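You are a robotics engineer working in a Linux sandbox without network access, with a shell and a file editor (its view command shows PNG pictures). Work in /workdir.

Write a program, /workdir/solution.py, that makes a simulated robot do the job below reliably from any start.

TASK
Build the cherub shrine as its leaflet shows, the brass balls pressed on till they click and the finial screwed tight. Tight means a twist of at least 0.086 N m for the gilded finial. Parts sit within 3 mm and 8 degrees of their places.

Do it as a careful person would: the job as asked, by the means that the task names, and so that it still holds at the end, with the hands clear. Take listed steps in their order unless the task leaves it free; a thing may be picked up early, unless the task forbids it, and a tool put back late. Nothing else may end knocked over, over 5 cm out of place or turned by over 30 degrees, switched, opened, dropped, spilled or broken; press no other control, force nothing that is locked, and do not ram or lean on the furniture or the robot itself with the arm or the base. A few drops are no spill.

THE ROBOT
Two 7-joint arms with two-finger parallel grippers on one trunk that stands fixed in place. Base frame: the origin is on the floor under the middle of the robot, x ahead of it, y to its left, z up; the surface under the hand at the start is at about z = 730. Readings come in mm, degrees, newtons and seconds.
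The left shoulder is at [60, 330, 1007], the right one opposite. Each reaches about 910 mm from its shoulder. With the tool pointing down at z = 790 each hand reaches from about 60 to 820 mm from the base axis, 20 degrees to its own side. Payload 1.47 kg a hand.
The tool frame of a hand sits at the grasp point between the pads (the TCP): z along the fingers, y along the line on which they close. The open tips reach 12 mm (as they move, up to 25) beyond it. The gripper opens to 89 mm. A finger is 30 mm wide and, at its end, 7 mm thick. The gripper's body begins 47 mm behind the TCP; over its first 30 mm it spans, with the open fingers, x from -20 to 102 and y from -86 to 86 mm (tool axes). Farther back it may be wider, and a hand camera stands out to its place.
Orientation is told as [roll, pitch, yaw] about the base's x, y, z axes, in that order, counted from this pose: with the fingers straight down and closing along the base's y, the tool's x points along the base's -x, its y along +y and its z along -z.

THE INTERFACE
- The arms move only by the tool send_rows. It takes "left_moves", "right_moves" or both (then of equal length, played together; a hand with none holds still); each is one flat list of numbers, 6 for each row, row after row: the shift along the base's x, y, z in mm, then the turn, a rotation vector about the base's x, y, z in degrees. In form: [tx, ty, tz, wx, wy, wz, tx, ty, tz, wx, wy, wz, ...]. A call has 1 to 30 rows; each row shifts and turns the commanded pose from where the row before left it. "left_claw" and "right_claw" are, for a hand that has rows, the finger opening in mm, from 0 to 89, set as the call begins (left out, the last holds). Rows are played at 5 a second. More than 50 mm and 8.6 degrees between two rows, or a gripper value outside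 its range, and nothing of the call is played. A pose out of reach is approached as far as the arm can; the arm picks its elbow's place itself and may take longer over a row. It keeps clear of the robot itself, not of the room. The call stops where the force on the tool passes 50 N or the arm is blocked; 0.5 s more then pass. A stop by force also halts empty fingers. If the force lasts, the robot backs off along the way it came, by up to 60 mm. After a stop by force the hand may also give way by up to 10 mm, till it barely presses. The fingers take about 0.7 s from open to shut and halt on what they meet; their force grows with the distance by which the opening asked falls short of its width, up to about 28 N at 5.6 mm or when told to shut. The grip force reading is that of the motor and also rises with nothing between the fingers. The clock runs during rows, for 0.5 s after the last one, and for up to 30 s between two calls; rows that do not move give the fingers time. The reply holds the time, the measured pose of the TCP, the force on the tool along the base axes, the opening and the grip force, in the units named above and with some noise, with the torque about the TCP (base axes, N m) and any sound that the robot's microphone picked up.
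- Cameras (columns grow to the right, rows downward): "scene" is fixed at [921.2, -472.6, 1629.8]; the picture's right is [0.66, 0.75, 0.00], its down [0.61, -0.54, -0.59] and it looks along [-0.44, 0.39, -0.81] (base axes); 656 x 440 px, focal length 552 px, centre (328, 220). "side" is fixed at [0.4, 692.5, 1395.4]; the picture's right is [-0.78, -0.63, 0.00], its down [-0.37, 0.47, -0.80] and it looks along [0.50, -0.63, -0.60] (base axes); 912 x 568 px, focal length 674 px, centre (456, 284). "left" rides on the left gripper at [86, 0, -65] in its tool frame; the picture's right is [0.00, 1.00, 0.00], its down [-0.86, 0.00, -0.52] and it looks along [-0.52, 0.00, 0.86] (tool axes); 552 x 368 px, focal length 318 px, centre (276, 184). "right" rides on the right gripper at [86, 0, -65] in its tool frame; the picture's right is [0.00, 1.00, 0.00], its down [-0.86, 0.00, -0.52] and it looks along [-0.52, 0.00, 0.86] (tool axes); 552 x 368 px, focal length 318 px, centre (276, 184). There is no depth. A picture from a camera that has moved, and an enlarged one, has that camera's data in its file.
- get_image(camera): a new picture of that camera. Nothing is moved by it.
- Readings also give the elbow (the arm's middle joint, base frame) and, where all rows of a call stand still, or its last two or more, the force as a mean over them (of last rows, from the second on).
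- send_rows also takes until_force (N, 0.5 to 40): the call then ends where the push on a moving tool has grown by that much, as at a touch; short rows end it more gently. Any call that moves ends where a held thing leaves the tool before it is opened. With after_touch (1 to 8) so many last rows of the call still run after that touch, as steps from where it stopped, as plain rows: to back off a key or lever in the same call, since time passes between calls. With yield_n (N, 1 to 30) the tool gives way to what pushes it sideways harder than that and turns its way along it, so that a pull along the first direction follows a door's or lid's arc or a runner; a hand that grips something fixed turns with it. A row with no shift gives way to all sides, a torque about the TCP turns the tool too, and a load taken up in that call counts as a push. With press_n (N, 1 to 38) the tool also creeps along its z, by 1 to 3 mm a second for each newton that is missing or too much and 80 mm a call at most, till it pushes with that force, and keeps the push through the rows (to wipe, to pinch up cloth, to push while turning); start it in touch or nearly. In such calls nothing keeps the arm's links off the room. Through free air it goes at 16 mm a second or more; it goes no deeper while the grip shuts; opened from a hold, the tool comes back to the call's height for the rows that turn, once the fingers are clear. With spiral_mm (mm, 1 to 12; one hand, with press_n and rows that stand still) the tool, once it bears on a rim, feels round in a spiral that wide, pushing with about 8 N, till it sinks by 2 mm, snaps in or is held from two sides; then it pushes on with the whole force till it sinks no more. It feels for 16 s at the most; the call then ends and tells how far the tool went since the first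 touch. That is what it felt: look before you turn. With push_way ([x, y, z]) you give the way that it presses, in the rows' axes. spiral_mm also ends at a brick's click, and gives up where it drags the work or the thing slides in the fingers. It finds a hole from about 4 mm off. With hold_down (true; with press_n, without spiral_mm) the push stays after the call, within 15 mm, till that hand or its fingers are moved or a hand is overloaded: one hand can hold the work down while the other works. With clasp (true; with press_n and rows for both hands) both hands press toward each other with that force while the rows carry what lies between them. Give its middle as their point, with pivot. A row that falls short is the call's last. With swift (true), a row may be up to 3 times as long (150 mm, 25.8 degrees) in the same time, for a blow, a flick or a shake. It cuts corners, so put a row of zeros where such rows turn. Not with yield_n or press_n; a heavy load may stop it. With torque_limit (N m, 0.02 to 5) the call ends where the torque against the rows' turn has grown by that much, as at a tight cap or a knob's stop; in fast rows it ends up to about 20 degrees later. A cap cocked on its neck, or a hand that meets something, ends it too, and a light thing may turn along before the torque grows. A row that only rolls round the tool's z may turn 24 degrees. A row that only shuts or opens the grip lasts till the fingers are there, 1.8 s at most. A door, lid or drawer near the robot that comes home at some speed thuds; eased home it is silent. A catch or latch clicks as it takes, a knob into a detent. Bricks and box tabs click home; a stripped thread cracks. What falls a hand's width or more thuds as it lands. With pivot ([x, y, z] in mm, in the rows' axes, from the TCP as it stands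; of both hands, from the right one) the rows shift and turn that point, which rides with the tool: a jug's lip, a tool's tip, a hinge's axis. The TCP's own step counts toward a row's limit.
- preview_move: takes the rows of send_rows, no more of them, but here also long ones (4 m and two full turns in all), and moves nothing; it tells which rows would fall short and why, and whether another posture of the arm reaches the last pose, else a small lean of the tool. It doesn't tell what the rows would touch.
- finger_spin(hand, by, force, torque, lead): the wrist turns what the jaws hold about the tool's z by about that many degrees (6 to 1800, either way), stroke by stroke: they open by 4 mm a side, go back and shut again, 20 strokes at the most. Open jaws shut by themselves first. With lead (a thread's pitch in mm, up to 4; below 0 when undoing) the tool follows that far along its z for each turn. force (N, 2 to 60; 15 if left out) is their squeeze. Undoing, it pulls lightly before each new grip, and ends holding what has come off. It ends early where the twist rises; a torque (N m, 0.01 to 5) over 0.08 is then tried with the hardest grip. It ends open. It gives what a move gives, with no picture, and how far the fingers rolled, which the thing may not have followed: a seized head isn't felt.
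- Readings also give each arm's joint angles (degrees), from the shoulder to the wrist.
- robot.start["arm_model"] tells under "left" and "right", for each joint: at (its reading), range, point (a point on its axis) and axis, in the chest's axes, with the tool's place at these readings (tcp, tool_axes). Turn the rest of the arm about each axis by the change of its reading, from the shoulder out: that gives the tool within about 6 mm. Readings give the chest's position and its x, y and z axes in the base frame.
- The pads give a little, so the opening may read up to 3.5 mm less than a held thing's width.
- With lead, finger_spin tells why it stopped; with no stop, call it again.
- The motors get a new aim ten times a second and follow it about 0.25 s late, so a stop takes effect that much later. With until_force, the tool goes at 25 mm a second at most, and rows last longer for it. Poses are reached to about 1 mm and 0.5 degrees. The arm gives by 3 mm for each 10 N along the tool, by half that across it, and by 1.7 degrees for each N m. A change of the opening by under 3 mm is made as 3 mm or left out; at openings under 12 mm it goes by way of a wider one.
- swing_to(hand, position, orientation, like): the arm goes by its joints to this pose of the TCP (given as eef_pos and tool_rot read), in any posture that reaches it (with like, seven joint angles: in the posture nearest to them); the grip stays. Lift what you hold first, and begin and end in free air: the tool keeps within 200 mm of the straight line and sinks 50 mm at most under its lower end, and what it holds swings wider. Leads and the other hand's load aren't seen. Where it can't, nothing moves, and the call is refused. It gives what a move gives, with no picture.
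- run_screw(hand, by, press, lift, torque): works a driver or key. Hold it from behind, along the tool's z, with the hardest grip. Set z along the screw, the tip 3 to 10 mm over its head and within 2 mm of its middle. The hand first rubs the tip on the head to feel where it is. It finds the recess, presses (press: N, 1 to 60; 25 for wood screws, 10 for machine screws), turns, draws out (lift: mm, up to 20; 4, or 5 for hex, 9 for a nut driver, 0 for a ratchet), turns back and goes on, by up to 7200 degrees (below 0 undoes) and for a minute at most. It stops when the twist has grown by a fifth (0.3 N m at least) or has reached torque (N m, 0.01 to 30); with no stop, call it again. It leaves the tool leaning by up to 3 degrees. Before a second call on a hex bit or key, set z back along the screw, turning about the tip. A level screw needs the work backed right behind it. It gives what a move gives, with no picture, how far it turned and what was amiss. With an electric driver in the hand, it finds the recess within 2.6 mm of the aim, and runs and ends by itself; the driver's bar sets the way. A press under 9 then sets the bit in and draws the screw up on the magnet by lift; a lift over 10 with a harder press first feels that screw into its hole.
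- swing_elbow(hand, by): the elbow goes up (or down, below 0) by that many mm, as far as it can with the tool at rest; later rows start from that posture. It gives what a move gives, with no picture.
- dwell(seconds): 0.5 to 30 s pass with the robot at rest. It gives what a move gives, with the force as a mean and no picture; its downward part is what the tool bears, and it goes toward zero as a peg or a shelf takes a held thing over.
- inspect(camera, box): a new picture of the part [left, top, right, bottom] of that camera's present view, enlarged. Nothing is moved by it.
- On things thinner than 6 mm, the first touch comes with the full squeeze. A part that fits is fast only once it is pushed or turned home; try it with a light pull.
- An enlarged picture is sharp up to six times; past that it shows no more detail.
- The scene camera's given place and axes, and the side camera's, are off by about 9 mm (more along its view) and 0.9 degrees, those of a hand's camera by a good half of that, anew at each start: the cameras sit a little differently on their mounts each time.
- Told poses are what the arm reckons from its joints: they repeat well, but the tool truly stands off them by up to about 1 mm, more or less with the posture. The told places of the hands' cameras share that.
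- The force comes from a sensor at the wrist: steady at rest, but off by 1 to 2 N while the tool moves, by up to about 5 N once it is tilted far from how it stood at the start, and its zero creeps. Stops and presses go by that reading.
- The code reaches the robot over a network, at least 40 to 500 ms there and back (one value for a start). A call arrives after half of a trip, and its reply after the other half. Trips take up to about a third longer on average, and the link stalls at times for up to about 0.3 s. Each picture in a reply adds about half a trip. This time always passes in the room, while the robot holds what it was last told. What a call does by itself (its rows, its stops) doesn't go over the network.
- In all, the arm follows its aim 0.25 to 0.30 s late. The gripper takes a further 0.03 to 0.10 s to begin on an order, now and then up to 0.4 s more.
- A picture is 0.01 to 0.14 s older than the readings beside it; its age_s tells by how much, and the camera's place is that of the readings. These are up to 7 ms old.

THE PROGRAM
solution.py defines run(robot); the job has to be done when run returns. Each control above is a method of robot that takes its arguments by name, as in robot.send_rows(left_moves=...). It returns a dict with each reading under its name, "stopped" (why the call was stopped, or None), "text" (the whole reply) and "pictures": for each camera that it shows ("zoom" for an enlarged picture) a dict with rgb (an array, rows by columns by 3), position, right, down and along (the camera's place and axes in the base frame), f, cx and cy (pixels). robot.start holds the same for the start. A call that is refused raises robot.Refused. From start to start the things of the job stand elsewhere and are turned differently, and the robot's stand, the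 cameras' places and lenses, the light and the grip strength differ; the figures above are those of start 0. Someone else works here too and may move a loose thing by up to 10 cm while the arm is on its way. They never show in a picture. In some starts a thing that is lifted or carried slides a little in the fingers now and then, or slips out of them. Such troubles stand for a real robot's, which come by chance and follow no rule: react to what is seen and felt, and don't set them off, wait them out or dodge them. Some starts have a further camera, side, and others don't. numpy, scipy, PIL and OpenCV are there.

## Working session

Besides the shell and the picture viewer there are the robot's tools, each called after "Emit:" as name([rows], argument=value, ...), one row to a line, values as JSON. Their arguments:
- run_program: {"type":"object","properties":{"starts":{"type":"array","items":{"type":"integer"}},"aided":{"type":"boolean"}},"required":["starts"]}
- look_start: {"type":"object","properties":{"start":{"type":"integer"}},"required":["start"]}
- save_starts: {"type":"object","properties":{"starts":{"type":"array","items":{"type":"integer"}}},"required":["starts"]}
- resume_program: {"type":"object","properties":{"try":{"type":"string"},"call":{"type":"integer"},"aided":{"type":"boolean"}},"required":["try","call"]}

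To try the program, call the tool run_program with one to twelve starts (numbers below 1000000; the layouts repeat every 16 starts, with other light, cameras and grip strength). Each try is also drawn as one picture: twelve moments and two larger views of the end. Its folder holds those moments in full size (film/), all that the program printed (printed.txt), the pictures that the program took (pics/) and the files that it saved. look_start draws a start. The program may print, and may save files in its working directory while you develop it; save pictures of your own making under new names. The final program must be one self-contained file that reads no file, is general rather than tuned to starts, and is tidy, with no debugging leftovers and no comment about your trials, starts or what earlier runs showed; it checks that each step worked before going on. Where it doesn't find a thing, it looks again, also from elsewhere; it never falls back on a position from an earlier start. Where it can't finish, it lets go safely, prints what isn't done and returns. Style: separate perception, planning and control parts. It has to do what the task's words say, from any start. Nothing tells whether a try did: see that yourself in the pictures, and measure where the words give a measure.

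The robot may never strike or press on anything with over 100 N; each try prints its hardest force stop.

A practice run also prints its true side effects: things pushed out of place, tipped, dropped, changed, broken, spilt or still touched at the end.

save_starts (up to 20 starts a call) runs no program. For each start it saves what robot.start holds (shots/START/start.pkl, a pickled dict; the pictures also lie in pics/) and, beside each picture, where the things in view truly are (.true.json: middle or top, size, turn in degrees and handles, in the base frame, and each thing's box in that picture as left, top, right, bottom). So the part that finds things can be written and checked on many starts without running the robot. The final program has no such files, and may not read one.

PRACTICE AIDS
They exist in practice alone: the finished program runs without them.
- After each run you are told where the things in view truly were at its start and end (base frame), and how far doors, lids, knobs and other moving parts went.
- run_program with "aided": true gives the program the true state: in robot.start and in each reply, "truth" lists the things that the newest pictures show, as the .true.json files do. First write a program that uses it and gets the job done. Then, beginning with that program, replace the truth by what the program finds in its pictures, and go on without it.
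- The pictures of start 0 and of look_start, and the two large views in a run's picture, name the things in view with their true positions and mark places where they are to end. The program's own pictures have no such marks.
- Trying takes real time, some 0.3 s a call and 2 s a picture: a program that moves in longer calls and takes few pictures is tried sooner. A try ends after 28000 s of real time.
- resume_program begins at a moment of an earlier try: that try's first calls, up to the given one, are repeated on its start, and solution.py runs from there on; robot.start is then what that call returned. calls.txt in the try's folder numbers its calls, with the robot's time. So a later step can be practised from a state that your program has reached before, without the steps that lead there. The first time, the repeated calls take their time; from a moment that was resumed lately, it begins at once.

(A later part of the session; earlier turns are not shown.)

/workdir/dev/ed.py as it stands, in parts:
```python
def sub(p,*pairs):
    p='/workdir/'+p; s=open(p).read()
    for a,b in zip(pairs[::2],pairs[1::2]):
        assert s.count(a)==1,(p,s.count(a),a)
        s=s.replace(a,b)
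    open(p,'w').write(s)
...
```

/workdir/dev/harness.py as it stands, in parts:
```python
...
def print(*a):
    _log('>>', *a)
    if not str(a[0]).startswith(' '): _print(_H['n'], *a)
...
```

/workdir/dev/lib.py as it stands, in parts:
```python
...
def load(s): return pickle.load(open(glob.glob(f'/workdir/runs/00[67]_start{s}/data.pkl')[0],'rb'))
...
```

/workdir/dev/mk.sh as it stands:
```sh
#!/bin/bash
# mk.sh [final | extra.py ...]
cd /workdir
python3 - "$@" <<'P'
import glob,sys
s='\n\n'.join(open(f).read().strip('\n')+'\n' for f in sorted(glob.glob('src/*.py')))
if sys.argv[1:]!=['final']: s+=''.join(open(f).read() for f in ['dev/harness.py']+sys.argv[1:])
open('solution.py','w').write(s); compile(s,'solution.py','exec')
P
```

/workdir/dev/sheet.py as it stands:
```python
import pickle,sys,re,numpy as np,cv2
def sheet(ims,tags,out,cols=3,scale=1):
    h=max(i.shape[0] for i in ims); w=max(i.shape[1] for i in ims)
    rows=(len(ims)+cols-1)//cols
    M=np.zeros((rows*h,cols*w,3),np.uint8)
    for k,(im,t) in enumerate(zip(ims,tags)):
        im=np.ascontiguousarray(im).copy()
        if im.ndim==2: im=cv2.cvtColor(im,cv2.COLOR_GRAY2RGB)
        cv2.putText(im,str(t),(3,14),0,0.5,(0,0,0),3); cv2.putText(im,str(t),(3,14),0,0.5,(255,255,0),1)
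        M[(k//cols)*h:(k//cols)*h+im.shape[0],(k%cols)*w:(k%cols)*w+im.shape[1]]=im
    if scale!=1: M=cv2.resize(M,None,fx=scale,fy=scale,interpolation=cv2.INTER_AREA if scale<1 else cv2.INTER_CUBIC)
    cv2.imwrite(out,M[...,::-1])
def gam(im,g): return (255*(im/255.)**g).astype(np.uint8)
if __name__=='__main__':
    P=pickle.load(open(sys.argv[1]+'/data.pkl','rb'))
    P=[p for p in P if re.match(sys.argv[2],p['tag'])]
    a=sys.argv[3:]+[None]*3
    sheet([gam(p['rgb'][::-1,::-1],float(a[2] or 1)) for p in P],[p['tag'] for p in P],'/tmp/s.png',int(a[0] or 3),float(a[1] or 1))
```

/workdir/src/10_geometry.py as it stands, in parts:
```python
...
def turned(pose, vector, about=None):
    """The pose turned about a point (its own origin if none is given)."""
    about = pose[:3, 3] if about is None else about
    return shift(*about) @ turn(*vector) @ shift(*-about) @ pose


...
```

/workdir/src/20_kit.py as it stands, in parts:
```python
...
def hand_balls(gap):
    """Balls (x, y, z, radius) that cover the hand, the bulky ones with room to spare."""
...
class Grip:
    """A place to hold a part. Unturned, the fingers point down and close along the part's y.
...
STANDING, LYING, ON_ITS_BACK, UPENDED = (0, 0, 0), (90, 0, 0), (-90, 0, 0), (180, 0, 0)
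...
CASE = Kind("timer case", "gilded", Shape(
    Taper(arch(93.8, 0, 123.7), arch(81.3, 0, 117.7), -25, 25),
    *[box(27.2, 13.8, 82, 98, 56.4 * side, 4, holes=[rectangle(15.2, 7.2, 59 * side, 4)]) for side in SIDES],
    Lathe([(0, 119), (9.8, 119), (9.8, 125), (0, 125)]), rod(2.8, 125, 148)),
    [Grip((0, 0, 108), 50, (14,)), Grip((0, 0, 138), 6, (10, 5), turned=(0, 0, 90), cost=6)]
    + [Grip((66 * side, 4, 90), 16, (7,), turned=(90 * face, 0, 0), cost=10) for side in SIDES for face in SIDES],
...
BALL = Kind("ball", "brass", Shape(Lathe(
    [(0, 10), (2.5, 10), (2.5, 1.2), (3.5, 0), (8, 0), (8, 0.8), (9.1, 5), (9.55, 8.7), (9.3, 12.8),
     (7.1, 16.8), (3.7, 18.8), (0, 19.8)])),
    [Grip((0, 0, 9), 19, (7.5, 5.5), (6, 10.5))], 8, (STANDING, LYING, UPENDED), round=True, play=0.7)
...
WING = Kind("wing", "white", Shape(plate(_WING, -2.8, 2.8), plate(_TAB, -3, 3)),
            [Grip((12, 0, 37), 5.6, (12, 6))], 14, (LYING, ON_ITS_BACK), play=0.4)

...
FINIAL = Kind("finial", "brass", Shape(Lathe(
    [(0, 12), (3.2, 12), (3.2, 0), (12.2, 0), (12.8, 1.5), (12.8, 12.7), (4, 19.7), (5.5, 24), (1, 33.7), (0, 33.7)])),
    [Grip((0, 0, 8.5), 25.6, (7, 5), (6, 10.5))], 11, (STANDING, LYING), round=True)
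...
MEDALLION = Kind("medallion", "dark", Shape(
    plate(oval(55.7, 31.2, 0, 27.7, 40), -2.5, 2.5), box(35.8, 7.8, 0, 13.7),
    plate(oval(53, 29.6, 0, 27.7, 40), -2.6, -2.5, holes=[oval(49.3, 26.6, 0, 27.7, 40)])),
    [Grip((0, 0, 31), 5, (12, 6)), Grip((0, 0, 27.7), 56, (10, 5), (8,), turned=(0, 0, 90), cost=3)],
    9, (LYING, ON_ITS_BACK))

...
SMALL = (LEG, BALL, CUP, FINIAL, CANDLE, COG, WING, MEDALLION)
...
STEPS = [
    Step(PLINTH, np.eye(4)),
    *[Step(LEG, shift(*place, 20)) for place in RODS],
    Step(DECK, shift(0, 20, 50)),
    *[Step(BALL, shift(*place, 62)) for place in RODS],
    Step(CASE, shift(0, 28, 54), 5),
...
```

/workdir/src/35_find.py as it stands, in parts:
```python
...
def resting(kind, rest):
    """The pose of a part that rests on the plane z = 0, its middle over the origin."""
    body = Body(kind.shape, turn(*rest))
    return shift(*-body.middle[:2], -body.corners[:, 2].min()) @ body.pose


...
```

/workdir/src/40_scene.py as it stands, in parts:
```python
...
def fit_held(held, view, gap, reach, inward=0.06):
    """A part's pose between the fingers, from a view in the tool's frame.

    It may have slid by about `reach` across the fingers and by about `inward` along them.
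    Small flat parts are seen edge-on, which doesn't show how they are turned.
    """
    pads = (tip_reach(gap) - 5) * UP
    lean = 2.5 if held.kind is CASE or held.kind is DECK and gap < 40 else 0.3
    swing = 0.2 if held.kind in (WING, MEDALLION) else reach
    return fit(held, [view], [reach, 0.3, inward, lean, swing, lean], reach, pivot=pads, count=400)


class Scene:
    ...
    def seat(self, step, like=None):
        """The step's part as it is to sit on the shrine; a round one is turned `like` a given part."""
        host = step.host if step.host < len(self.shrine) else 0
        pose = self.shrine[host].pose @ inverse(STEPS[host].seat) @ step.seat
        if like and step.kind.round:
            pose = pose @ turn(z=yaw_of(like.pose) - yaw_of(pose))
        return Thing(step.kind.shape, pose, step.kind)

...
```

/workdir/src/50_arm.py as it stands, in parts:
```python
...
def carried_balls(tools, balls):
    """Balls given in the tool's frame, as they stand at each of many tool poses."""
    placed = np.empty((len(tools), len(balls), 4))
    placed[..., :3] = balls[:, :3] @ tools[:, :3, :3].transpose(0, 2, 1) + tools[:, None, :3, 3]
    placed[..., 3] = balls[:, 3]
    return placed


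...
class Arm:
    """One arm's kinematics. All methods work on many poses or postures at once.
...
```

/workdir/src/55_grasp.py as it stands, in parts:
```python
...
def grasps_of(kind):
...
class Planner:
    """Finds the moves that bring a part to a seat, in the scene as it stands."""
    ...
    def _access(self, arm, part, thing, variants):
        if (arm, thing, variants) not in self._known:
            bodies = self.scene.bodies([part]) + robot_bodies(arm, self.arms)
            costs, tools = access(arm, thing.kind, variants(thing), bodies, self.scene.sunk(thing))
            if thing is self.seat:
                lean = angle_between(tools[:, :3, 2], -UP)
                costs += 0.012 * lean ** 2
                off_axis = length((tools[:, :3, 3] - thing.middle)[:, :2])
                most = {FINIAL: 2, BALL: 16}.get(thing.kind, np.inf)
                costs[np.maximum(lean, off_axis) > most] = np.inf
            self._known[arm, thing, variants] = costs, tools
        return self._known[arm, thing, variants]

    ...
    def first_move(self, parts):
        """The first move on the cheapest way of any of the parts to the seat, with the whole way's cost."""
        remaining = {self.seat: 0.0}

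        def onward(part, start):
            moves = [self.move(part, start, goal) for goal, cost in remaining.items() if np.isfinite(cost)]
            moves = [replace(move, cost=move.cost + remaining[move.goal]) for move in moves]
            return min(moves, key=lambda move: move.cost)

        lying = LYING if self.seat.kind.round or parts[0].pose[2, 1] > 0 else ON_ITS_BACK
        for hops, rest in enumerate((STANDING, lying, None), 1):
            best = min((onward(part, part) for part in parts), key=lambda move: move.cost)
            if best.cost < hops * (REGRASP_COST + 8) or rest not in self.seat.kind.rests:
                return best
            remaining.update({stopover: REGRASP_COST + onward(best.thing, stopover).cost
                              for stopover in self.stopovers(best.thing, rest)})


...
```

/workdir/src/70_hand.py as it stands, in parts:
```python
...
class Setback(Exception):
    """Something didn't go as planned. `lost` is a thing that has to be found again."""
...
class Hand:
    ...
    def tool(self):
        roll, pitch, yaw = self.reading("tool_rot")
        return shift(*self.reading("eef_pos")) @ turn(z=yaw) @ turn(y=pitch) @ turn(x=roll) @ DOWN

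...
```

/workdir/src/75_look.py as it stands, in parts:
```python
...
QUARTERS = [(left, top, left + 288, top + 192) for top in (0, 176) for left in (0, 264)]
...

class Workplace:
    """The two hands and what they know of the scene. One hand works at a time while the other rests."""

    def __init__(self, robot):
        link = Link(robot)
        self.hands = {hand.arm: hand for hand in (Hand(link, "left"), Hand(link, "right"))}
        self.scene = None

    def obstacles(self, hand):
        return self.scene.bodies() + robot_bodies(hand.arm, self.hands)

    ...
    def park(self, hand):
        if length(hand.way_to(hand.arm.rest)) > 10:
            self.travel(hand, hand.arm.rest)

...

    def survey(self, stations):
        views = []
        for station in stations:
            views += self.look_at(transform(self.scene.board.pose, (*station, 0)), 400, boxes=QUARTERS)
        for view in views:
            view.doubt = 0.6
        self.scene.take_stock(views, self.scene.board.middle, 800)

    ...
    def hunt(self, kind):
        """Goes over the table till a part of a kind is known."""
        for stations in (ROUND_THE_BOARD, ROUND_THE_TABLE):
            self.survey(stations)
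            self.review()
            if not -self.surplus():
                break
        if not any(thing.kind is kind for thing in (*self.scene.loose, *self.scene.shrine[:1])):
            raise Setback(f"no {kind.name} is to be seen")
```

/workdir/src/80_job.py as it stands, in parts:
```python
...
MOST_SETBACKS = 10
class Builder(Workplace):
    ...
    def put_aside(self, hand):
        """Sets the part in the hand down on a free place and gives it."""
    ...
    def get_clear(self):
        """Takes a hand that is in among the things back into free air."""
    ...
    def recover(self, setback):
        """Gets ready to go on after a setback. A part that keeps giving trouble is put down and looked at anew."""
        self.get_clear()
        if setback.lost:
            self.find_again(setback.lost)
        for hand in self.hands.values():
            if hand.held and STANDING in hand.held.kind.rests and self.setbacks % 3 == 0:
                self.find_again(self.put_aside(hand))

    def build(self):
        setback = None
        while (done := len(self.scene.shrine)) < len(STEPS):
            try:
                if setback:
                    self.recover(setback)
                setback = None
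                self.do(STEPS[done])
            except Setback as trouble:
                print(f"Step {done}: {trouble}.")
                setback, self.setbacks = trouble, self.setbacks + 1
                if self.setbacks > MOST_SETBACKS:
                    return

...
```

View /tmp/s.png

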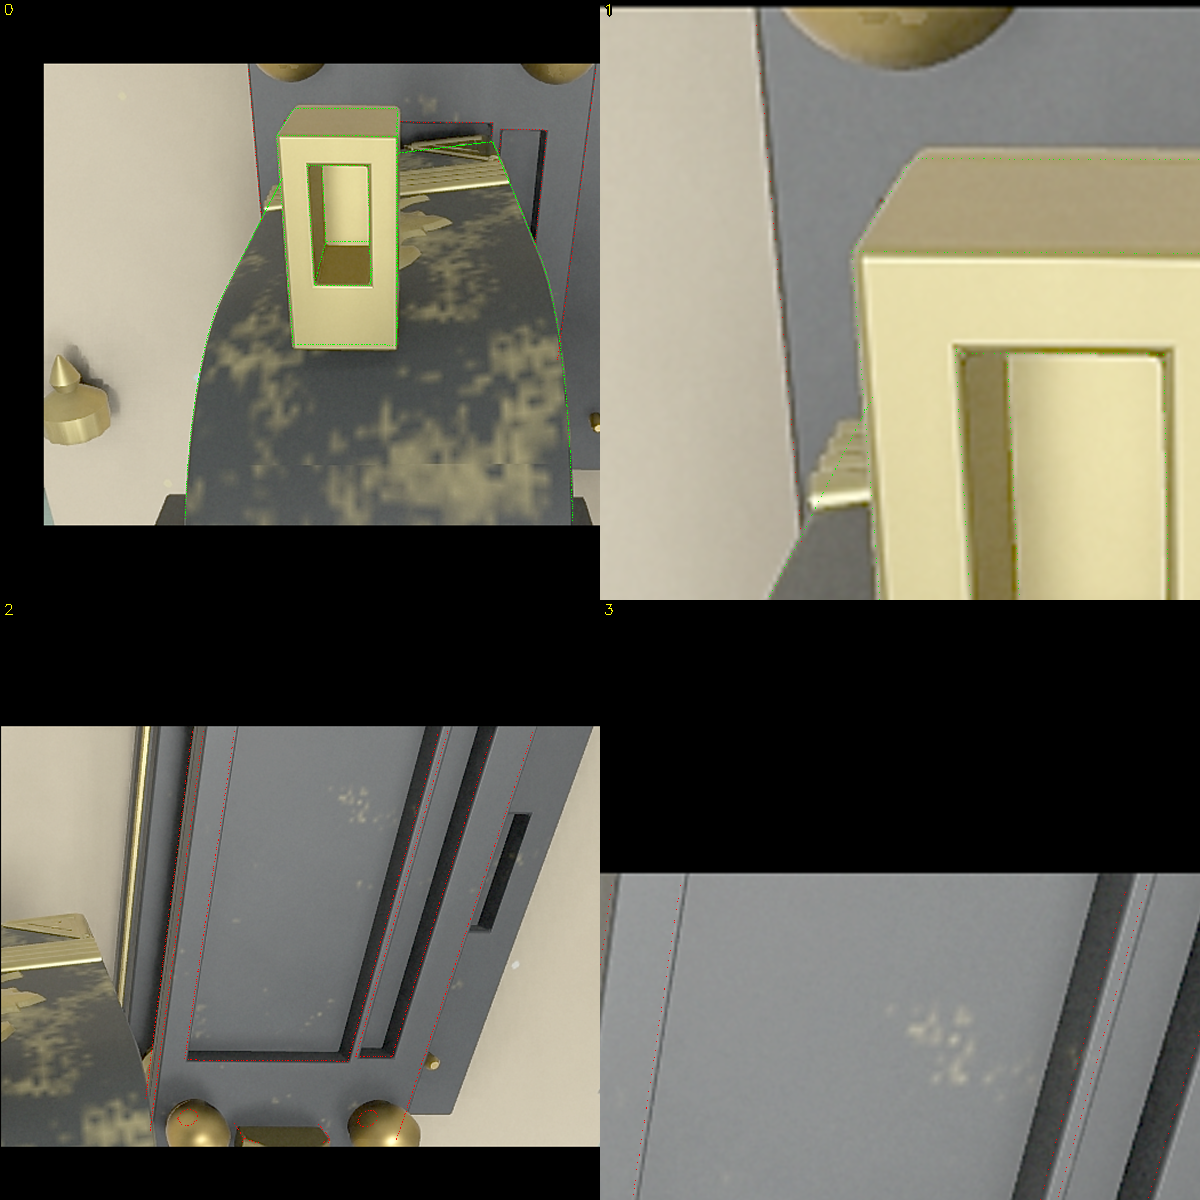

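```bash
cd /workdir/runs; grep -E "peck timer|glance_at_case|timer case [0-9]" */log.txt | grep -v STOCK | cut -c1-130 | sed 's/  */ /g'; echo; for k in "cherub panel" wing deck medallion; do grep -E "peck $k" */log.txt | cut -c1-130 | sed 's/  */ /g; s/.log.txt:>> peck//' | grep -v "021_start10 wing" | head -24; done
```

```text
010_start1/log.txt:>> peck timer case 0 [ 0.54 -0.2 -9.86 0.06 -0.1 0.36]
010_start1/log.txt:>> peck timer case 1 [ 0.34 0.3 -9.76 0.06 -0.2 0.36]
010_start1/log.txt:>> peck timer case 0 [-0.45 0.21 -1.06 0.04 -0.12 -0.32]
010_start8/log.txt:>> peck timer case 0 [-0.57 -0.2 -0.6 0.17 -0.01 -0.17]
018_start10/log.txt:>> peck timer case 0 [-0.36 -0.04 -9.37 0.08 -0.21 -0.11]
018_start10/log.txt:>> peck timer case 1 [ 0.04 0.16 -9.17 0.08 -0.21 0.39]
018_start10/log.txt:>> peck timer case 0 [ 0.24 -0.17 -9.22 -0.06 -0.04 -0.14]
018_start10/log.txt:>> peck timer case 1 [ 0.14 -0.47 -9.52 0.2 0.07 -0.08]
018_start10/log.txt:>> peck timer case 0 [-0.31 -0.09 -9.69 0.25 -0.04 -0.23]
018_start10/log.txt:>> peck timer case 1 [-0.41 0.71 -9.69 0.25 -0.14 -0.13]
018_start10/log.txt:>> peck timer case 0 [-0.37 0.79 -9.31 0.1 0.01 0.11]
018_start10/log.txt:>> peck timer case 1 [-0.47 0.39 -9.31 -0.25 -0.19 0.1 ]
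018_start10/log.txt:>> peck timer case 0 [-0.15 0.32 -9.87 -0.05 0.03 0.16]
018_start10/log.txt:>> peck timer case 1 [ 0.25 0.32 -9.77 -0.05 0.03 0.16]
018_start10/log.txt:>> peck timer case 0 [ 0.73 0.21 -9.79 -0.1 0.27 0.12]
018_start10/log.txt:>> peck timer case 1 [ 0.33 -0.09 -9.99 0.25 -0.13 0.12]
018_start10/log.txt:>> peck timer case 0 [ -0.25 -0.46 -10.02 0.32 0.15 -0.08]
018_start10/log.txt:>> peck timer case 1 [-0.75 0.74 -9.82 -0.03 -0.15 -0.19]
018_start10/log.txt:>> peck timer case 0 [ 0.69 0.22 -9.96 0.05 0.36 0.04]
018_start10/log.txt:>> peck timer case 1 [ -0.81 0.92 -10.06 -0.12 -0.24 0.03]
018_start4/log.txt:>> peck timer case 0 [-0.51 0.01 -9.39 0.16 0.04 0.05]
018_start4/log.txt:>> peck timer case 1 [ 0.29 0.21 -0.99 0.06 0.02 0.05]
018_start4/log.txt: FIT 0370_096_glance_at_case sup 0.67 ext 782 moved [-0.4 -0.13 0. 0. 0. -0.08]
021_start10/log.txt:>> peck timer case rim [ 0.37 -0.69 -9.16 0.19 0.04 -0.35]
021_start10/log.txt:>> peck timer case rim [-1.03 -0.29 -9.06 -0.25 -0.35 0.2 ]
021_start10/log.txt:>> peck timer case rim [-1.93 0.51 -9.06 0.1 0.14 0.2 ]
021_start10/log.txt:>> peck timer case rim [-0.53 -0.79 -8.86 0.1 0.14 0.1 ]
021_start10/log.txt:>> peck timer case rim [ 0.87 0.71 -9.36 0.1 0.04 0.2 ]
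021_start10/log.txt:>> peck timer case rim [-0.22 -0.18 -9.21 -0.14 -0.23 -0.05]
021_start10/log.txt:>> peck timer case rim [-0.72 -0.48 -9.11 0.13 0.07 0.01]
021_start10/log.txt:>> peck timer case rim [-3.52 -0.28 -8.81 0.13 0.07 0.01]
021_start10/log.txt:>> peck timer case rim [ 2.18 -0.58 -9.21 0.13 -0.03 0.01]
021_start10/log.txt:>> peck timer case rim [-1.62 0.22 -8.91 -0.22 0.27 0. ]
021_start10/log.txt:>> peck timer case rim [ 0.18 0.18 -9.07 0.24 0.09 -0.04]
021_start10/log.txt:>> peck timer case rim [-0.12 -0.02 -9.17 0.15 -0.01 -0.09]
021_start10/log.txt:>> peck timer case rim [-2.72 -1.52 -8.87 0.15 0.09 -0.09]
021_start10/log.txt:>> peck timer case rim [ 2.48 0.38 -9.27 -0.11 -0.31 -0.14]
021_start10/log.txt:>> peck timer case rim [-4.92 0.98 -9.17 0.15 0.09 -0.09]
021_start10/log.txt:>> peck timer case rim [-0.21 -0.07 -8.64 -0.03 0.13 0.06]
021_start10/log.txt:>> peck timer case rim [ 0.09 0.43 -8.74 -0.03 0.03 0.06]
021_start10/log.txt:>> peck timer case rim [-1.41 -0.97 -8.84 -0.03 0.03 0.06]
021_start10/log.txt:>> peck timer case IN [ 0.99 -0.87 0.06 -0.13 -0.07 0.06]
021_start10/log.txt: FIT 0173_049_glance_at_case sup 0.62 ext 671 moved [-0.77 0.82 -0. 0. 0. -0.16]

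010_start1 cherub panel 0 [-0.36 0.41 -8.45 -0.03 0.11 0.15]
010_start1 cherub panel 1 [ 0.54 -0.49 0.35 -0.03 0.11 0.15]
010_start8 cherub panel 0 [-0.24 -0.04 -0.06 -0. -0.13 0.06]
018_start4 cherub panel 0 [ 0.25 0.12 -7.06 -0.17 -0.06 0.1 ]
018_start4 cherub panel 1 [ 0.75 0.12 -0.16 0.16 -0.19 -0.2 ]
021_start10 cherub panel IN [-0.1 -0.59 2.08 0.15 0.16 0.23]
010_start1 wing 0 [-0.43 -0.03 -1.25 0.04 0.04 0.02]
010_start1 wing 0 [-0.49 -0.16 -0.83 0.09 -0.1 -0.19]
010_start8 wing 0 [ -0.45 -0.56 -14.4 0.2 -0.29 0.22]
010_start8 wing 1 [-0.55 0.54 -0.6 -0. -0.09 0.02]
010_start8 wing 0 [-0.46 -0.28 -0.63 0.26 0.15 0.29]
018_start4 wing 0 [-0.27 -0.53 -1.04 0.05 -0.17 0.04]
018_start4 wing 0 [ 0.19 0.15 -15.15 -0.04 0.05 -0.06]
018_start4 wing 1 [-1.21 0.15 -1.25 -0.04 0.05 -0.06]
010_start1 deck 0 [-0.11 1. -0.73 -0.31 0.21 0.22]
010_start14 deck 0 [ 0.21 0.21 -25.08 0.53 0.2 0.5 ]
010_start14 deck 1 [-0.59 2.41 -4.88 -0.03 -0.02 0.1 ]
010_start14 deck 0 [ -0.77 -0.23 -24.42 0.12 -0.17 -0.06]
010_start14 deck 1 [-0.47 1.77 -4.52 -0.02 0. -0.05]
010_start14 deck 0 [-0.37 0.01 -4.66 -0.13 0.15 0.12]
010_start14 deck 1 [-0.47 0.21 -4.76 -0.14 -0.26 0.09]
010_start14 deck 0 [ 0. -0.1 -4.31 0.17 -0.13 0.19]
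010_start14 deck 1 [-0.2 -0. -4.71 -0.34 -0.15 0.1 ]
010_start14 deck 0 [ 0.17 -0.15 -24.16 -0.15 0.38 -0.31]
010_start14 deck 1 [-0.63 1.95 -3.86 0.41 0.21 0.37]
010_start14 deck 0 [ -0.22 -0.58 -23.02 -0.04 0.12 0.11]
010_start14 deck 1 [ -0.62 0.62 -22.62 -0.09 -0.09 -0.3 ]
010_start14 deck 0 [ -0.56 -0.34 -23.97 0.19 -0.15 -0.03]
010_start14 deck 1 [-0.56 1.96 -3.97 0.14 0.05 0.08]
010_start14 deck 0 [-0.4 0.63 -3.22 0.32 0.05 -0.29]
010_start14 deck 1 [-0.5 -0.37 -3.52 -0.14 -0.17 0.2 ]
010_start14 deck 0 [ 0.38 -0.14 -21.49 -0.06 0.18 0.04]
010_start14 deck 1 [ -0.72 -0.24 -22.09 0.01 -0.11 0.02]
010_start14 deck 0 [ -0.22 -0.07 -21.36 -0.11 -0.27 -0.09]
010_start14 deck 1 [-0.52 0.33 -3.36 -0.04 -0.14 -0.08]
010_start14 deck 0 [-0.53 0.24 -3.14 -0.23 -0.21 0.08]
010_start14 deck 1 [-0.23 -0.16 -2.84 0.25 -0.08 0.08]
010_start8 deck 0 [-0.21 0.01 -0.78 -0.12 0.05 0.15]
010_start1 medallion 0 [ 0.35 -0.03 0.09 -0.42 0.34 0.13]
021_start10 medallion IN [-0.51 -0.46 0.83 0.03 0.15 0.05]
```

```bash
cd /workdir/dev; cat > /tmp/x.py <<'E'
from ed import *
sub('src/40_scene.py','''    Small flat parts are seen edge-on, which doesn't show how they are turned.
''','''    A small part held by its faces is seen edge-on, which doesn't show how it is turned.
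''','swing = 0.2 if held.kind in (WING, MEDALLION) else reach','swing = 0.2 if held.kind in SMALL and gap < 10 else reach')
sub('src/55_grasp.py','{FINIAL: 2, BALL: 16}','{FINIAL: 2, BALL: 16, CASE: 16}',
'''        for hops, rest in enumerate((STANDING, lying, None), 1):
''','''        rests = [rest for rest in (STANDING, lying) if rest in self.seat.kind.rests]
        for hops, rest in enumerate((*rests, None), 1):
''','or rest not in self.seat.kind.rests:','or rest is None:')
sub('src/20_kit.py','''[Grip((12, 0, 37), 5.6, (12, 6))], 14, (LYING, ON_ITS_BACK), play=0.4)''','''[Grip((12, 0, 37), 5.6, (12, 6)), Grip((13.5, 0, 22.5), 39, (2.2,), (13.5,), turned=(0, 0, 90), cost=60)],
            14, (LYING, ON_ITS_BACK), play=0.4)''',
'''turned=(0, 0, 90), cost=3)],
    9,''','''turned=(0, 0, 90), cost=3),
     Grip((0, 0, 27.7), 56, (2.2,), (13.5,), turned=(0, 0, 90), cost=60)],
    9,''')
E
python3 - < /tmp/x.py; cat t_rest.py t_plan.py; sed -n 120,224p ../src/35_find.py
```

```text
from lib import *
s=17
st=load(s)['start']; arms=[Arm(x,st) for x in('left','right')]
for k in map(int,sys.argv[1:] or (1,5,6,10,11,12,14,15,16,18,20)):
    sc=ld(f'/workdir/dev/sc{s}.pkl'); sc.loose=[]
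    while len(sc.shrine)<k: sc.shrine.append(sc.seat(STEPS[len(sc.shrine)]))
    kind=STEPS[k].kind
    for rest in kind.rests:
        out=[]
        for yaw in (0,100,200):
            t=Thing(kind.shape,shift(480,280,742)@turn(z=yaw)@resting(kind,rest),kind); sc.loose=[t]
            m=Planner(sc,arms,sc.seat(STEPS[k])).first_move([t]); out.append('%.0f'%m.cost)
        print(kind.name,rest,out,flush=True)
from lib import *
for s in map(int,sys.argv[1:]):
    sc=ld(f'/workdir/dev/sc{s}.pkl'); st=load(s)['start']; arms=[Arm(x,st) for x in('left','right')]; t0=time.time(); out=[]
    q={a:a.postures(a.rest[None])[0][0] for a in arms}
    for k,n in sc.surplus().items():
        for t in sorted([t for t in sc.loose if t.kind is k],key=lambda t:t.support)[:max(n,0)]: sc.loose.remove(t)
    def go(a,T,gap,held):
        T=a.within_reach(T[None])[0]; A=(a,q[a],T,load_balls(gap,held),sc.bodies()+robot_bodies(a,arms)); r=route(*A); r is None and dump(A,f'/tmp/route{s}_{len(sc.shrine)}.pkl'); q[a]=a.postures(T[None])[0][0]
        return 'X' if r is None else str(len(r))
    while len(sc.shrine)<len(STEPS):
        step=STEPS[len(sc.shrine)]; seat=sc.target(step); parts=[t for t in sc.loose if t.kind is step.kind]; nm=step.kind.name.split()[-1][:4]
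        if not parts: out.append(nm+':none'); sc.shrine.append(seat); continue
        if step.kind is WING and len(parts)==2: parts=[one_of_pair(sc,arms,parts)]
        m=Planner(sc,arms,seat).first_move(parts)
        if np.isinf(m.cost): dump((sc,arms),f'/tmp/inf{s}_{len(sc.shrine)}.pkl'); out.append(f'{nm}:INF({desc(m.thing)})'); sc.loose.remove(m.thing); sc.shrine.append(seat); continue
        a=m.arm; o=[x for x in arms if x is not a][0]; r=go(o,o.rest,40,None).replace('1','')
        r+='/'+go(a,m.pick@shift(z=-STANDOFF),m.grasp.opening,None); sc.loose.remove(m.thing); q[a]=a.postures(a.within_reach((shift(z=LIFT+14)@m.pick)[None]))[0][0]
        r+=go(a,shift(z=LIFT+(seat.kind.engagement if m.goal is seat else 14))@m.place,m.grasp.width,m.thing.at(inverse(m.pick)@m.thing.pose)); q[a]=a.postures(a.within_reach((m.place@shift(z=-STANDOFF))[None]))[0][0]
        (sc.shrine if m.goal is seat else sc.loose).append(m.goal)
        if m.cost>float(os.environ.get('C',30)) or 'X' in r: out.append(f"{nm}{'' if m.goal is seat else '*'}:{a.side[0]}{m.cost:.0f} w{m.grasp.width:.0f} {angle_between(m.pick[:3,2],-UP):.0f}>{angle_between(m.place[:3,2],-UP):.0f} {r}")
    print(s,'%.0fs'%(time.time()-t0),' | '.join(out),flush=True)

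def proposals(carving, kind, levels, allowed, yaws, least=0.28):
    """Poses at which a part would account for the colours seen, with scores up to 1.

    `allowed` tells for points on a level whether the part could rest there.
    """
    found = []
    for rest, level in itertools.product(kind.rests, levels):
        on, beside = template(kind, rest)
        patch = int(np.ptp(on[:, :2], axis=0).mean() * 0.7 / carving.cell) | 1
        seeds = cv2.blur(carving.layer(kind.colour, level + np.median(on[:, 2])), (patch, patch)) > 0.3
        places = carving.grid[seeds]
        places = places[allowed(np.c_[places, np.full(len(places), level)])]
        if not len(places):
            continue
        for yaw in [0] if kind.round and rest in (STANDING, UPENDED) else yaws:
            pose = shift(z=level) @ turn(z=yaw)
            scores = (carving.share(kind.colour, places, transform(pose, on))
                      - 0.8 * carving.share(kind.colour, places, transform(pose, beside)))
            while scores.max() > least:
                place = places[scores.argmax()]
                found.append((scores.max(), Thing(kind.shape, shift(*place) @ pose @ resting(kind, rest), kind)))
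                scores[length(places - place) < kind.shape.radius] = 0
    return found


@dataclass(eq=False)
class Thing(Body):
    """A body of a known kind, and how well the pictures bore it out."""

    kind: Kind
    support: float = 1.0

    def at(self, pose):
        return replace(self, pose=pose)

    @property
    def foot(self):
        """The corners of its underside."""
        return self.corners[self.shape.corners[:, 2] < 0.1]

    def angle_to(self, pose):
        """By how much it is turned from a pose, as far as that can be told."""
        if not self.kind.round:
            return length(turn_between(self.pose, pose))
        angle = angle_between(self.pose[:3, 2], pose[:3, 2])
        return min(angle, 180 - angle) if self.kind.reversible else angle

    def reversed(self):
        """The same thing the other way round, in which it is most easily mistaken."""
        axis = self.pose[:3, 0] if self.kind.round and abs(self.pose[2, 2]) > 0.9 else UP
        return self.at(turned(self.pose, 180 * axis, self.middle))

    def is_like(self, other):
        swing = np.radians(self.angle_to(other.pose)) * self.shape.radius
        return self.kind is other.kind and max(swing, length(self.middle - other.middle)) < 10


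def best_views(body, views, hiders, count):
    """The views that show most of a body, from different places."""
    points = body.corners[::len(body.shape.corners) // 40 + 1]
    points = body.middle + 0.8 * (points - body.middle)
    shares = [view.visible(points, hiders).mean() for view in views]
    ranked = sorted(zip(shares, views), key=lambda pair: -pair[0] ** 2 / pair[1].pixel_size(body.middle))
    return [view for share, view in ranked if share > 0.1][:count]


def recognise(guesses, views, hiders, reach):
    """Fits each guess and gives the one that the edges bear out best, with its fit."""
    def fitted(thing, reach, views):
        swivel = np.degrees(reach / thing.shape.radius)
        lean = 0 if abs(thing.pose[2, 2]) > 0.999 else swivel / 2
        result = fit(thing, views, [reach, reach, 0.3, lean, lean, swivel], reach, hiders, count=160)
        return replace(thing, pose=result.pose, support=result.support), result

    guesses = [*guesses, *[guess.at(guess.pose @ turn(z=TOOTH / 2)) for guess in guesses if guess.kind is COG]]
    rough = sorted((fitted(guess, reach, views[:3]) for guess in guesses), key=lambda pair: -pair[1].evidence)
    return max((fitted(thing, 0.7 * reach, views) for thing, _ in rough[:3]), key=lambda pair: pair[1].evidence)


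def find(proposed, views, bodies, reach, most=np.inf, rejected=None):
    """Tries proposals against the pictures' edges, the likeliest first, and gives the things found.

    What the edges don't bear out is added to `rejected`.
    """
    proposed = sorted(proposed, key=lambda pair: -pair[0])
    things = []
    while proposed and len(things) < most:
        top, first = proposed[0]
        here = [length((thing.middle - first.middle)[:2]) < 0.7 * first.shape.radius for _, thing in proposed]
        guesses = []
        for score, thing in itertools.compress(proposed, here):
            if score > 0.7 * top and not any(map(thing.is_like, guesses)):
                guesses.append(thing)
        proposed = [pair for pair, near in zip(proposed, here) if not near]
        hiders = [*bodies, *things]
        shown = best_views(first, views, hiders, 3 if first.shape.radius < 60 else 6)
        thing, result = recognise(guesses, shown, hiders, reach)
        if result.support > max(0.25, 0.78 - top) and result.extent > 4 * thing.shape.radius:
            things.append(thing)
            room = thing.distance(np.reshape([other.middle for _, other in proposed], (-1, 3)))
            proposed = list(itertools.compress(proposed, room > 7))
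        elif rejected is not None:
            rejected.append(first)
    return things
```

```bash
cd /workdir/dev; (timeout 500 python3 t_rest.py 12 20 > /tmp/o1 2>&1 &) ; timeout 500 python3 t_plan.py 19 21 26 2>&1 | cut -c1-700; cat /tmp/o1
```

```text
19 59s leg*:r37 w21 17>47 /21 | ball*:r37 w19 7>51 /12 | ball*:l78 w19 60>6 /12 | ball*:r38 w19 8>59 /12 | case*:l78 w16 7>0 /11 | case*:r42 w6 53>38 /22 | fini*:l38 w26 15>53 /21 | cand:r36 w14 53>37 2/14 | cand:INF(candle [1030, -310, 737] up0.0 s0.40) | meda:none
21 24s ball*:r38 w19 7>59 /12 | case*:l44 w6 52>38 /22 | fini*:l38 w26 14>53 /12
26 25s case*:l44 w6 53>38 /11 | fini*:l37 w26 33>31 /22
wing (90, 0, 0) ['inf', 'inf', 'inf']
wing (-90, 0, 0) ['inf', 'inf', 'inf']
medallion (90, 0, 0) ['inf', 'inf', 'inf']
medallion (-90, 0, 0) ['87', '91', '171']
```

```bash
cd /workdir/dev; cat > /tmp/x.py <<'E'
from lib import *
s=17
st=load(s)['start']; arms=[Arm(x,st) for x in('left','right')]
for k in (12,20):
    sc=ld(f'/workdir/dev/sc{s}.pkl'); sc.loose=[]
    while len(sc.shrine)<k: sc.shrine.append(sc.seat(STEPS[len(sc.shrine)]))
    kind=STEPS[k].kind; G=grasps_of(kind); seat=sc.seat(STEPS[k]); P=Planner(sc,arms,seat)
    cs=np.minimum(*[P._access(a,None,seat,equivalents)[0] for a in arms])
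    for g,c in zip(G,cs):
        if g.cost<60: continue
        low=[]
        for rest in kind.rests:
            T=resting(kind,rest)@g.tool; b=carried_balls(T[None],hand_balls(g.opening))[0]; low.append((b[:,2]-b[:,3]).min())
        if max(low)>-3: print(kind.name,g.tool[:3,2],g.tool[:3,3],np.round(low,1),c)
E
python3 - < /tmp/x.py
```

```text
wing [0.   0.79 0.61] [ 13.5  -25.5   19.95] [-219.7    1.3] inf
wing [-0.   -0.79 -0.61] [13.5  25.5  25.05] [   1.3 -219.7] inf
wing [-0.   -0.87 -0.5 ] [13.5  25.62 21.7 ] [   1.2 -232.8] inf
wing [-0.   -0.92 -0.38] [13.5  25.3  18.37] [   1.2 -242.7] inf
wing [-0.   -0.97 -0.26] [13.5  24.54 15.1 ] [   1.1 -249.5] inf
wing [-0.   -0.99 -0.13] [13.5  23.36 11.96] [   1.  -252.8] inf
wing [-0. -1. -0.] [13.5  21.79  9.  ] [   0.9 -252.8] inf
wing [-0.   -0.99  0.13] [13.5  19.84  6.27] [  -2.5 -249.3] inf
wing [0.   0.99 0.13] [ 13.5  -19.84   6.27] [-249.3   -2.5] inf
wing [ 0.  1. -0.] [ 13.5  -21.79   9.  ] [-252.8    0.9] inf
wing [ 0.    0.99 -0.13] [ 13.5  -23.36  11.96] [-252.8    1. ] inf
wing [ 0.    0.97 -0.26] [ 13.5  -24.54  15.1 ] [-249.5    1.1] inf
wing [ 0.    0.92 -0.38] [ 13.5  -25.3   18.37] [-242.7    1.2] inf
wing [ 0.    0.87 -0.5 ] [ 13.5  -25.62  21.7 ] [-232.8    1.2] inf
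wing [ 0.    0.79 -0.61] [ 13.5  -25.5   25.05] [-219.7    1.3] inf
wing [ 0.    0.71 -0.71] [ 13.5  -24.95  28.36] [-203.8    1.2] inf
wing [ 0.    0.61 -0.79] [ 13.5  -23.97  31.57] [-185.3    1.2] inf
wing [-0.   -0.79  0.61] [13.5  25.5  19.95] [   1.3 -219.7] inf
wing [-0.   -0.71  0.71] [13.5  24.95 16.64] [   1.2 -203.8] inf
wing [-0.   -0.61  0.79] [13.5  23.97 13.43] [   1.2 -185.3] inf
wing [-0.   -0.5   0.87] [13.5  22.59 10.38] [   1.1 -166.9] inf
wing [-0.   -0.79  0.61] [13.5  25.5  19.95] [   1.3 -219.7] inf
wing [ 0.    0.79 -0.61] [ 13.5  -25.5   25.05] [-219.7    1.3] inf
wing [ 0.    0.87 -0.5 ] [ 13.5  -25.62  21.7 ] [-232.8    1.2] inf
wing [ 0.    0.92 -0.38] [ 13.5  -25.3   18.37] [-242.7    1.2] inf
wing [ 0.    0.97 -0.26] [ 13.5  -24.54  15.1 ] [-249.5    1.1] inf
wing [ 0.    0.99 -0.13] [ 13.5  -23.36  11.96] [-252.8    1. ] inf
wing [ 0.  1. -0.] [ 13.5  -21.79   9.  ] [-252.8    0.9] inf
wing [0.   0.99 0.13] [ 13.5  -19.84   6.27] [-249.3   -2.5] inf
wing [-0.   -0.99  0.13] [13.5  19.84  6.27] [  -2.5 -249.3] inf
wing [-0. -1. -0.] [13.5  21.79  9.  ] [   0.9 -252.8] inf
wing [-0.   -0.99 -0.13] [13.5  23.36 11.96] [   1.  -252.8] inf
wing [-0.   -0.97 -0.26] [13.5  24.54 15.1 ] [   1.1 -249.5] inf
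wing [-0.   -0.92 -0.38] [13.5  25.3  18.37] [   1.2 -242.7] inf
wing [-0.   -0.87 -0.5 ] [13.5  25.62 21.7 ] [   1.2 -232.8] inf
wing [-0.   -0.79 -0.61] [13.5  25.5  25.05] [   1.3 -219.7] inf
wing [-0.   -0.71 -0.71] [13.5  24.95 28.36] [   1.2 -203.8] inf
wing [-0.   -0.61 -0.79] [13.5  23.97 31.57] [   1.2 -185.3] inf
wing [0.   0.79 0.61] [ 13.5  -25.5   19.95] [-219.7    1.3] inf
wing [0.   0.71 0.71] [ 13.5  -24.95  16.64] [-203.8    1.2] inf
wing [0.   0.61 0.79] [ 13.5  -23.97  13.43] [-185.3    1.2] inf
wing [0.   0.5  0.87] [ 13.5  -22.59  10.38] [-166.9    1.1] inf
medallion [0.   0.92 0.38] [ -0.   -17.94  20.27] [-234.5   -3. ] inf
medallion [0.   0.97 0.26] [ -0.   -18.75  22.68] [-242.8   -1.4] inf
medallion [0.   0.99 0.13] [ -0.   -19.25  25.17] [-247.8    0.3] inf
medallion [ 0.  1. -0.] [ -0.   -19.41  27.7 ] [-249.5    1.9] inf
medallion [ 0.    0.99 -0.13] [ -0.   -19.25  30.23] [-247.8    0.3] inf
medallion [ 0.    0.97 -0.26] [ -0.   -18.75  32.72] [-242.8   -1.4] inf
medallion [ 0.    0.92 -0.38] [ -0.   -17.94  35.13] [-234.5   -3. ] inf
medallion [-0.   -0.92 -0.38] [ 0.   17.94 35.13] [  -3.  -234.5] inf
medallion [-0.   -0.97 -0.26] [ 0.   18.75 32.72] [  -1.4 -242.8] inf
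medallion [-0.   -0.99 -0.13] [ 0.   19.25 30.23] [   0.3 -247.8] inf
medallion [-0. -1. -0.] [ 0.   19.41 27.7 ] [   1.9 -249.5] inf
medallion [-0.   -0.99  0.13] [ 0.   19.25 25.17] [   0.3 -247.8] inf
medallion [-0.   -0.97  0.26] [ 0.   18.75 22.68] [  -1.4 -242.8] inf
medallion [-0.   -0.92  0.38] [ 0.   17.94 20.27] [  -3.  -234.5] inf
medallion [0.   0.79 0.61] [ -0.   -23.62  26.59] [-216.9    2.2] inf
medallion [0.   0.87 0.5 ] [ -0.   -23.56  29.68] [-229.8    2.2] inf
medallion [0.   0.92 0.38] [ -0.   -23.1   32.74] [-239.7    2.2] inf
medallion [0.   0.97 0.26] [ -0.   -22.25  35.72] [-246.3    2.1] inf
medallion [0.   0.99 0.13] [ -0.   -21.01  38.55] [-249.6    2. ] inf
medallion [ 0.  1. -0.] [ -0.   -19.41  41.2 ] [-249.5    1.9] inf
medallion [ 0.    0.99 -0.13] [ -0.   -17.49  43.62] [-246.1   -1.5] inf
medallion [-0.   -0.79 -0.61] [ 0.   23.62 28.81] [   2.2 -216.9] inf
medallion [-0.   -0.87 -0.5 ] [ 0.   23.56 25.72] [   2.2 -229.8] inf
medallion [-0.   -0.92 -0.38] [ 0.   23.1  22.66] [   2.2 -239.7] inf
medallion [-0.   -0.97 -0.26] [ 0.   22.25 19.68] [   2.1 -246.3] inf
medallion [-0.   -0.99 -0.13] [ 0.   21.01 16.85] [   2.  -249.6] inf
medallion [-0. -1. -0.] [ 0.   19.41 14.2 ] [   1.9 -249.5] inf
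medallion [-0.   -0.99  0.13] [ 0.   17.49 11.78] [  -1.5 -246.1] inf
medallion [0.   0.99 0.13] [ -0.   -17.49  11.78] [-246.1   -1.5] inf
medallion [ 0.  1. -0.] [ -0.   -19.41  14.2 ] [-249.5    1.9] inf
medallion [ 0.    0.99 -0.13] [ -0.   -21.01  16.85] [-249.6    2. ] inf
medallion [ 0.    0.97 -0.26] [ -0.   -22.25  19.68] [-246.3    2.1] inf
medallion [ 0.    0.92 -0.38] [ -0.   -23.1   22.66] [-239.7    2.2] inf
medallion [ 0.    0.87 -0.5 ] [ -0.   -23.56  25.72] [-229.8    2.2] inf
medallion [ 0.    0.79 -0.61] [ -0.   -23.62  28.81] [-216.9    2.2] inf
medallion [ 0.    0.71 -0.71] [ -0.   -23.27  31.88] [-201.2    2.2] 28.79999999805648
medallion [ 0.    0.61 -0.79] [ -0.   -22.53  34.88] [-183.     2.1] 20.62499999838772
medallion [ 0.    0.5  -0.87] [ -0.   -21.4   37.76] [-164.8    2. ] 13.799999998718196
medallion [ 0.    0.38 -0.92] [ -0.   -19.9   40.47] [-159.2   -2.7] 8.324999999049616
medallion [-0.   -0.99 -0.13] [ 0.   17.49 43.62] [  -1.5 -246.1] inf
medallion [-0. -1. -0.] [ 0.   19.41 41.2 ] [   1.9 -249.5] inf
medallion [-0.   -0.99  0.13] [ 0.   21.01 38.55] [   2.  -249.6] inf
medallion [-0.   -0.97  0.26] [ 0.   22.25 35.72] [   2.1 -246.3] inf
medallion [-0.   -0.92  0.38] [ 0.   23.1  32.74] [   2.2 -239.7] inf
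medallion [-0.   -0.87  0.5 ] [ 0.   23.56 29.68] [   2.2 -229.8] inf
medallion [-0.   -0.79  0.61] [ 0.   23.62 26.59] [   2.2 -216.9] inf
medallion [-0.   -0.71  0.71] [ 0.   23.27 23.52] [   2.2 -201.2] inf
medallion [-0.   -0.61  0.79] [ 0.   22.53 20.52] [   2.1 -183. ] inf
medallion [-0.   -0.5   0.87] [ 0.   21.4  17.64] [   2.  -164.8] inf
medallion [-0.   -0.92  0.38] [ 0.   17.94 20.27] [  -3.  -234.5] inf
medallion [-0.   -0.97  0.26] [ 0.   18.75 22.68] [  -1.4 -242.8] inf
medallion [-0.   -0.99  0.13] [ 0.   19.25 25.17] [   0.3 -247.8] inf
medallion [-0. -1. -0.] [ 0.   19.41 27.7 ] [   1.9 -249.5] inf
medallion [-0.   -0.99 -0.13] [ 0.   19.25 30.23] [   0.3 -247.8] inf
medallion [-0.   -0.97 -0.26] [ 0.   18.75 32.72] [  -1.4 -242.8] inf
medallion [-0.   -0.92 -0.38] [ 0.   17.94 35.13] [  -3.  -234.5] inf
medallion [ 0.    0.92 -0.38] [ -0.   -17.94  35.13] [-234.5   -3. ] inf
medallion [ 0.    0.97 -0.26] [ -0.   -18.75  32.72] [-242.8   -1.4] inf
medallion [ 0.    0.99 -0.13] [ -0.   -19.25  30.23] [-247.8    0.3] inf
medallion [ 0.  1. -0.] [ -0.   -19.41  27.7 ] [-249.5    1.9] inf
medallion [0.   0.99 0.13] [ -0.   -19.25  25.17] [-247.8    0.3] inf
medallion [0.   0.97 0.26] [ -0.   -18.75  22.68] [-242.8   -1.4] inf
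medallion [0.   0.92 0.38] [ -0.   -17.94  20.27] [-234.5   -3. ] inf
medallion [-0.   -0.79  0.61] [ 0.   23.62 26.59] [   2.2 -216.9] inf
medallion [-0.   -0.87  0.5 ] [ 0.   23.56 29.68] [   2.2 -229.8] inf
medallion [-0.   -0.92  0.38] [ 0.   23.1  32.74] [   2.2 -239.7] inf
medallion [-0.   -0.97  0.26] [ 0.   22.25 35.72] [   2.1 -246.3] inf
medallion [-0.   -0.99  0.13] [ 0.   21.01 38.55] [   2.  -249.6] inf
medallion [-0. -1. -0.] [ 0.   19.41 41.2 ] [   1.9 -249.5] inf
medallion [-0.   -0.99 -0.13] [ 0.   17.49 43.62] [  -1.5 -246.1] inf
medallion [ 0.    0.79 -0.61] [ -0.   -23.62  28.81] [-216.9    2.2] inf
medallion [ 0.    0.87 -0.5 ] [ -0.   -23.56  25.72] [-229.8    2.2] inf
medallion [ 0.    0.92 -0.38] [ -0.   -23.1   22.66] [-239.7    2.2] inf
medallion [ 0.    0.97 -0.26] [ -0.   -22.25  19.68] [-246.3    2.1] inf
medallion [ 0.    0.99 -0.13] [ -0.   -21.01  16.85] [-249.6    2. ] inf
medallion [ 0.  1. -0.] [ -0.   -19.41  14.2 ] [-249.5    1.9] inf
medallion [0.   0.99 0.13] [ -0.   -17.49  11.78] [-246.1   -1.5] inf
medallion [-0.   -0.99  0.13] [ 0.   17.49 11.78] [  -1.5 -246.1] inf
medallion [-0. -1. -0.] [ 0.   19.41 14.2 ] [   1.9 -249.5] inf
medallion [-0.   -0.99 -0.13] [ 0.   21.01 16.85] [   2.  -249.6] inf
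medallion [-0.   -0.97 -0.26] [ 0.   22.25 19.68] [   2.1 -246.3] inf
medallion [-0.   -0.92 -0.38] [ 0.   23.1  22.66] [   2.2 -239.7] inf
medallion [-0.   -0.87 -0.5 ] [ 0.   23.56 25.72] [   2.2 -229.8] inf
medallion [-0.   -0.79 -0.61] [ 0.   23.62 28.81] [   2.2 -216.9] inf
medallion [-0.   -0.71 -0.71] [ 0.   23.27 31.88] [   2.2 -201.2] inf
medallion [-0.   -0.61 -0.79] [ 0.   22.53 34.88] [   2.1 -183. ] inf
medallion [-0.   -0.5  -0.87] [ 0.   21.4  37.76] [   2.  -164.8] inf
medallion [-0.   -0.38 -0.92] [ 0.   19.9  40.47] [  -2.7 -159.2] inf
medallion [ 0.    0.99 -0.13] [ -0.   -17.49  43.62] [-246.1   -1.5] inf
medallion [ 0.  1. -0.] [ -0.   -19.41  41.2 ] [-249.5    1.9] inf
medallion [0.   0.99 0.13] [ -0.   -21.01  38.55] [-249.6    2. ] inf
medallion [0.   0.97 0.26] [ -0.   -22.25  35.72] [-246.3    2.1] inf
medallion [0.   0.92 0.38] [ -0.   -23.1   32.74] [-239.7    2.2] inf
medallion [0.   0.87 0.5 ] [ -0.   -23.56  29.68] [-229.8    2.2] inf
medallion [0.   0.79 0.61] [ -0.   -23.62  26.59] [-216.9    2.2] inf
medallion [0.   0.71 0.71] [ -0.   -23.27  23.52] [-201.2    2.2] inf
medallion [0.   0.61 0.79] [ -0.   -22.53  20.52] [-183.     2.1] inf
medallion [0.   0.5  0.87] [ -0.   -21.4   17.64] [-164.8    2. ] inf
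```

```bash
cd /workdir/dev; cat > /tmp/x.py <<'E'
from ed import *
import numpy as np
from scipy.spatial.transform import Rotation as R
v=tuple(int(x) for x in R.from_matrix(np.array([(0,1,0),(-.585,0,.811),(.811,0,.585)]).T).as_rotvec(degrees=True).round()); print(v)
sub('src/20_kit.py','Grip((13.5, 0, 22.5), 39, (2.2,), (13.5,), turned=(0, 0, 90), cost=60)',f'Grip((21, 0, 38), 38.5, (2,), (13.5,), turned={v}, cost=60)',
'''    9, (LYING, ON_ITS_BACK))''','''    9, (STANDING, LYING, ON_ITS_BACK))''')
sub('src/80_job.py','''        self.get_clear()
        for hand in self.hands.values():
            if hand.held:
                self.put_aside(hand)
        for hand in self.hands.values():
            self.park(hand)
''','''        for _ in range(4):
            try:
                self.get_clear()
                for hand in sorted(self.hands.values(), key=lambda hand: not hand.held):
                    if hand.held:
                        self.put_aside(hand)
                    self.park(hand)
                return
            except Setback as trouble:
                print(f"While finishing: {trouble}.")
''')
sub('src/75_look.py','''        self.scene = None
''','''        self.scene, self.vain_hunts = None, 0
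''','''(*station, 0)), 400, boxes=QUARTERS)''','''(*station, 0)), distance, boxes=QUARTERS)''','def survey(self, stations):','def survey(self, stations, distance):',
'''            self.survey(stations)
''','''            self.survey(stations, SURVEY_DISTANCES[self.vain_hunts])
''','''            raise Setback(f"no {kind.name} is to be seen")
''','''            self.vain_hunts += 1
            raise Setback(f"no {kind.name} is to be seen")
        self.vain_hunts = 0
''','''

class Workplace:''','''SURVEY_DISTANCES = (400, 330, 470)


class Workplace:''')
sub('src/80_job.py','if self.setbacks > MOST_SETBACKS:','if self.setbacks > MOST_SETBACKS or self.vain_hunts == len(SURVEY_DISTANCES):')
E
python3 - < /tmp/x.py; sed -n 1,16p ../src/75_look.py; timeout 500 python3 t_rest.py 12 13 20
```

```text
(42, 42, 83)
# ---------------------------------------------------------------------------
# Control: getting about and looking for things
# ---------------------------------------------------------------------------

QUARTERS = [(left, top, left + 288, top + 192) for top in (0, 176) for left in (0, 264)]
ROUND_THE_BOARD = [(-110, 120), (-110, 360), (130, 360), (110, 120),
                   (110, -120), (110, -330), (-110, -330), (-110, -120)]
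ROUND_THE_TABLE = [(0, -240), (-100, -480), (130, -480), (200, -220), (0, 0), (-150, 0),
                   (200, 0), (200, 240), (0, 240), (0, 420)]
SURVEY_DISTANCES = (400, 330, 470)


class Workplace:
    """The two hands and what they know of the scene. One hand works at a time while the other rests."""

    def __init__(self, robot):
wing (90, 0, 0) ['205', '205', '205']
wing (-90, 0, 0) ['123', '121', '120']
wing (90, 0, 0) ['125', '121', '205']
wing (-90, 0, 0) ['123', '121', '122']
medallion (0, 0, 0) ['9', '9', '9']
medallion (90, 0, 0) ['193', '108', '108']
medallion (-90, 0, 0) ['87', '91', '171']
```

```bash
cd /workdir; dev/mk.sh; git status >/dev/null 2>&1 || (mkdir -p bak; tar czf bak/src_023.tgz src)
```

```text
(no output)
```

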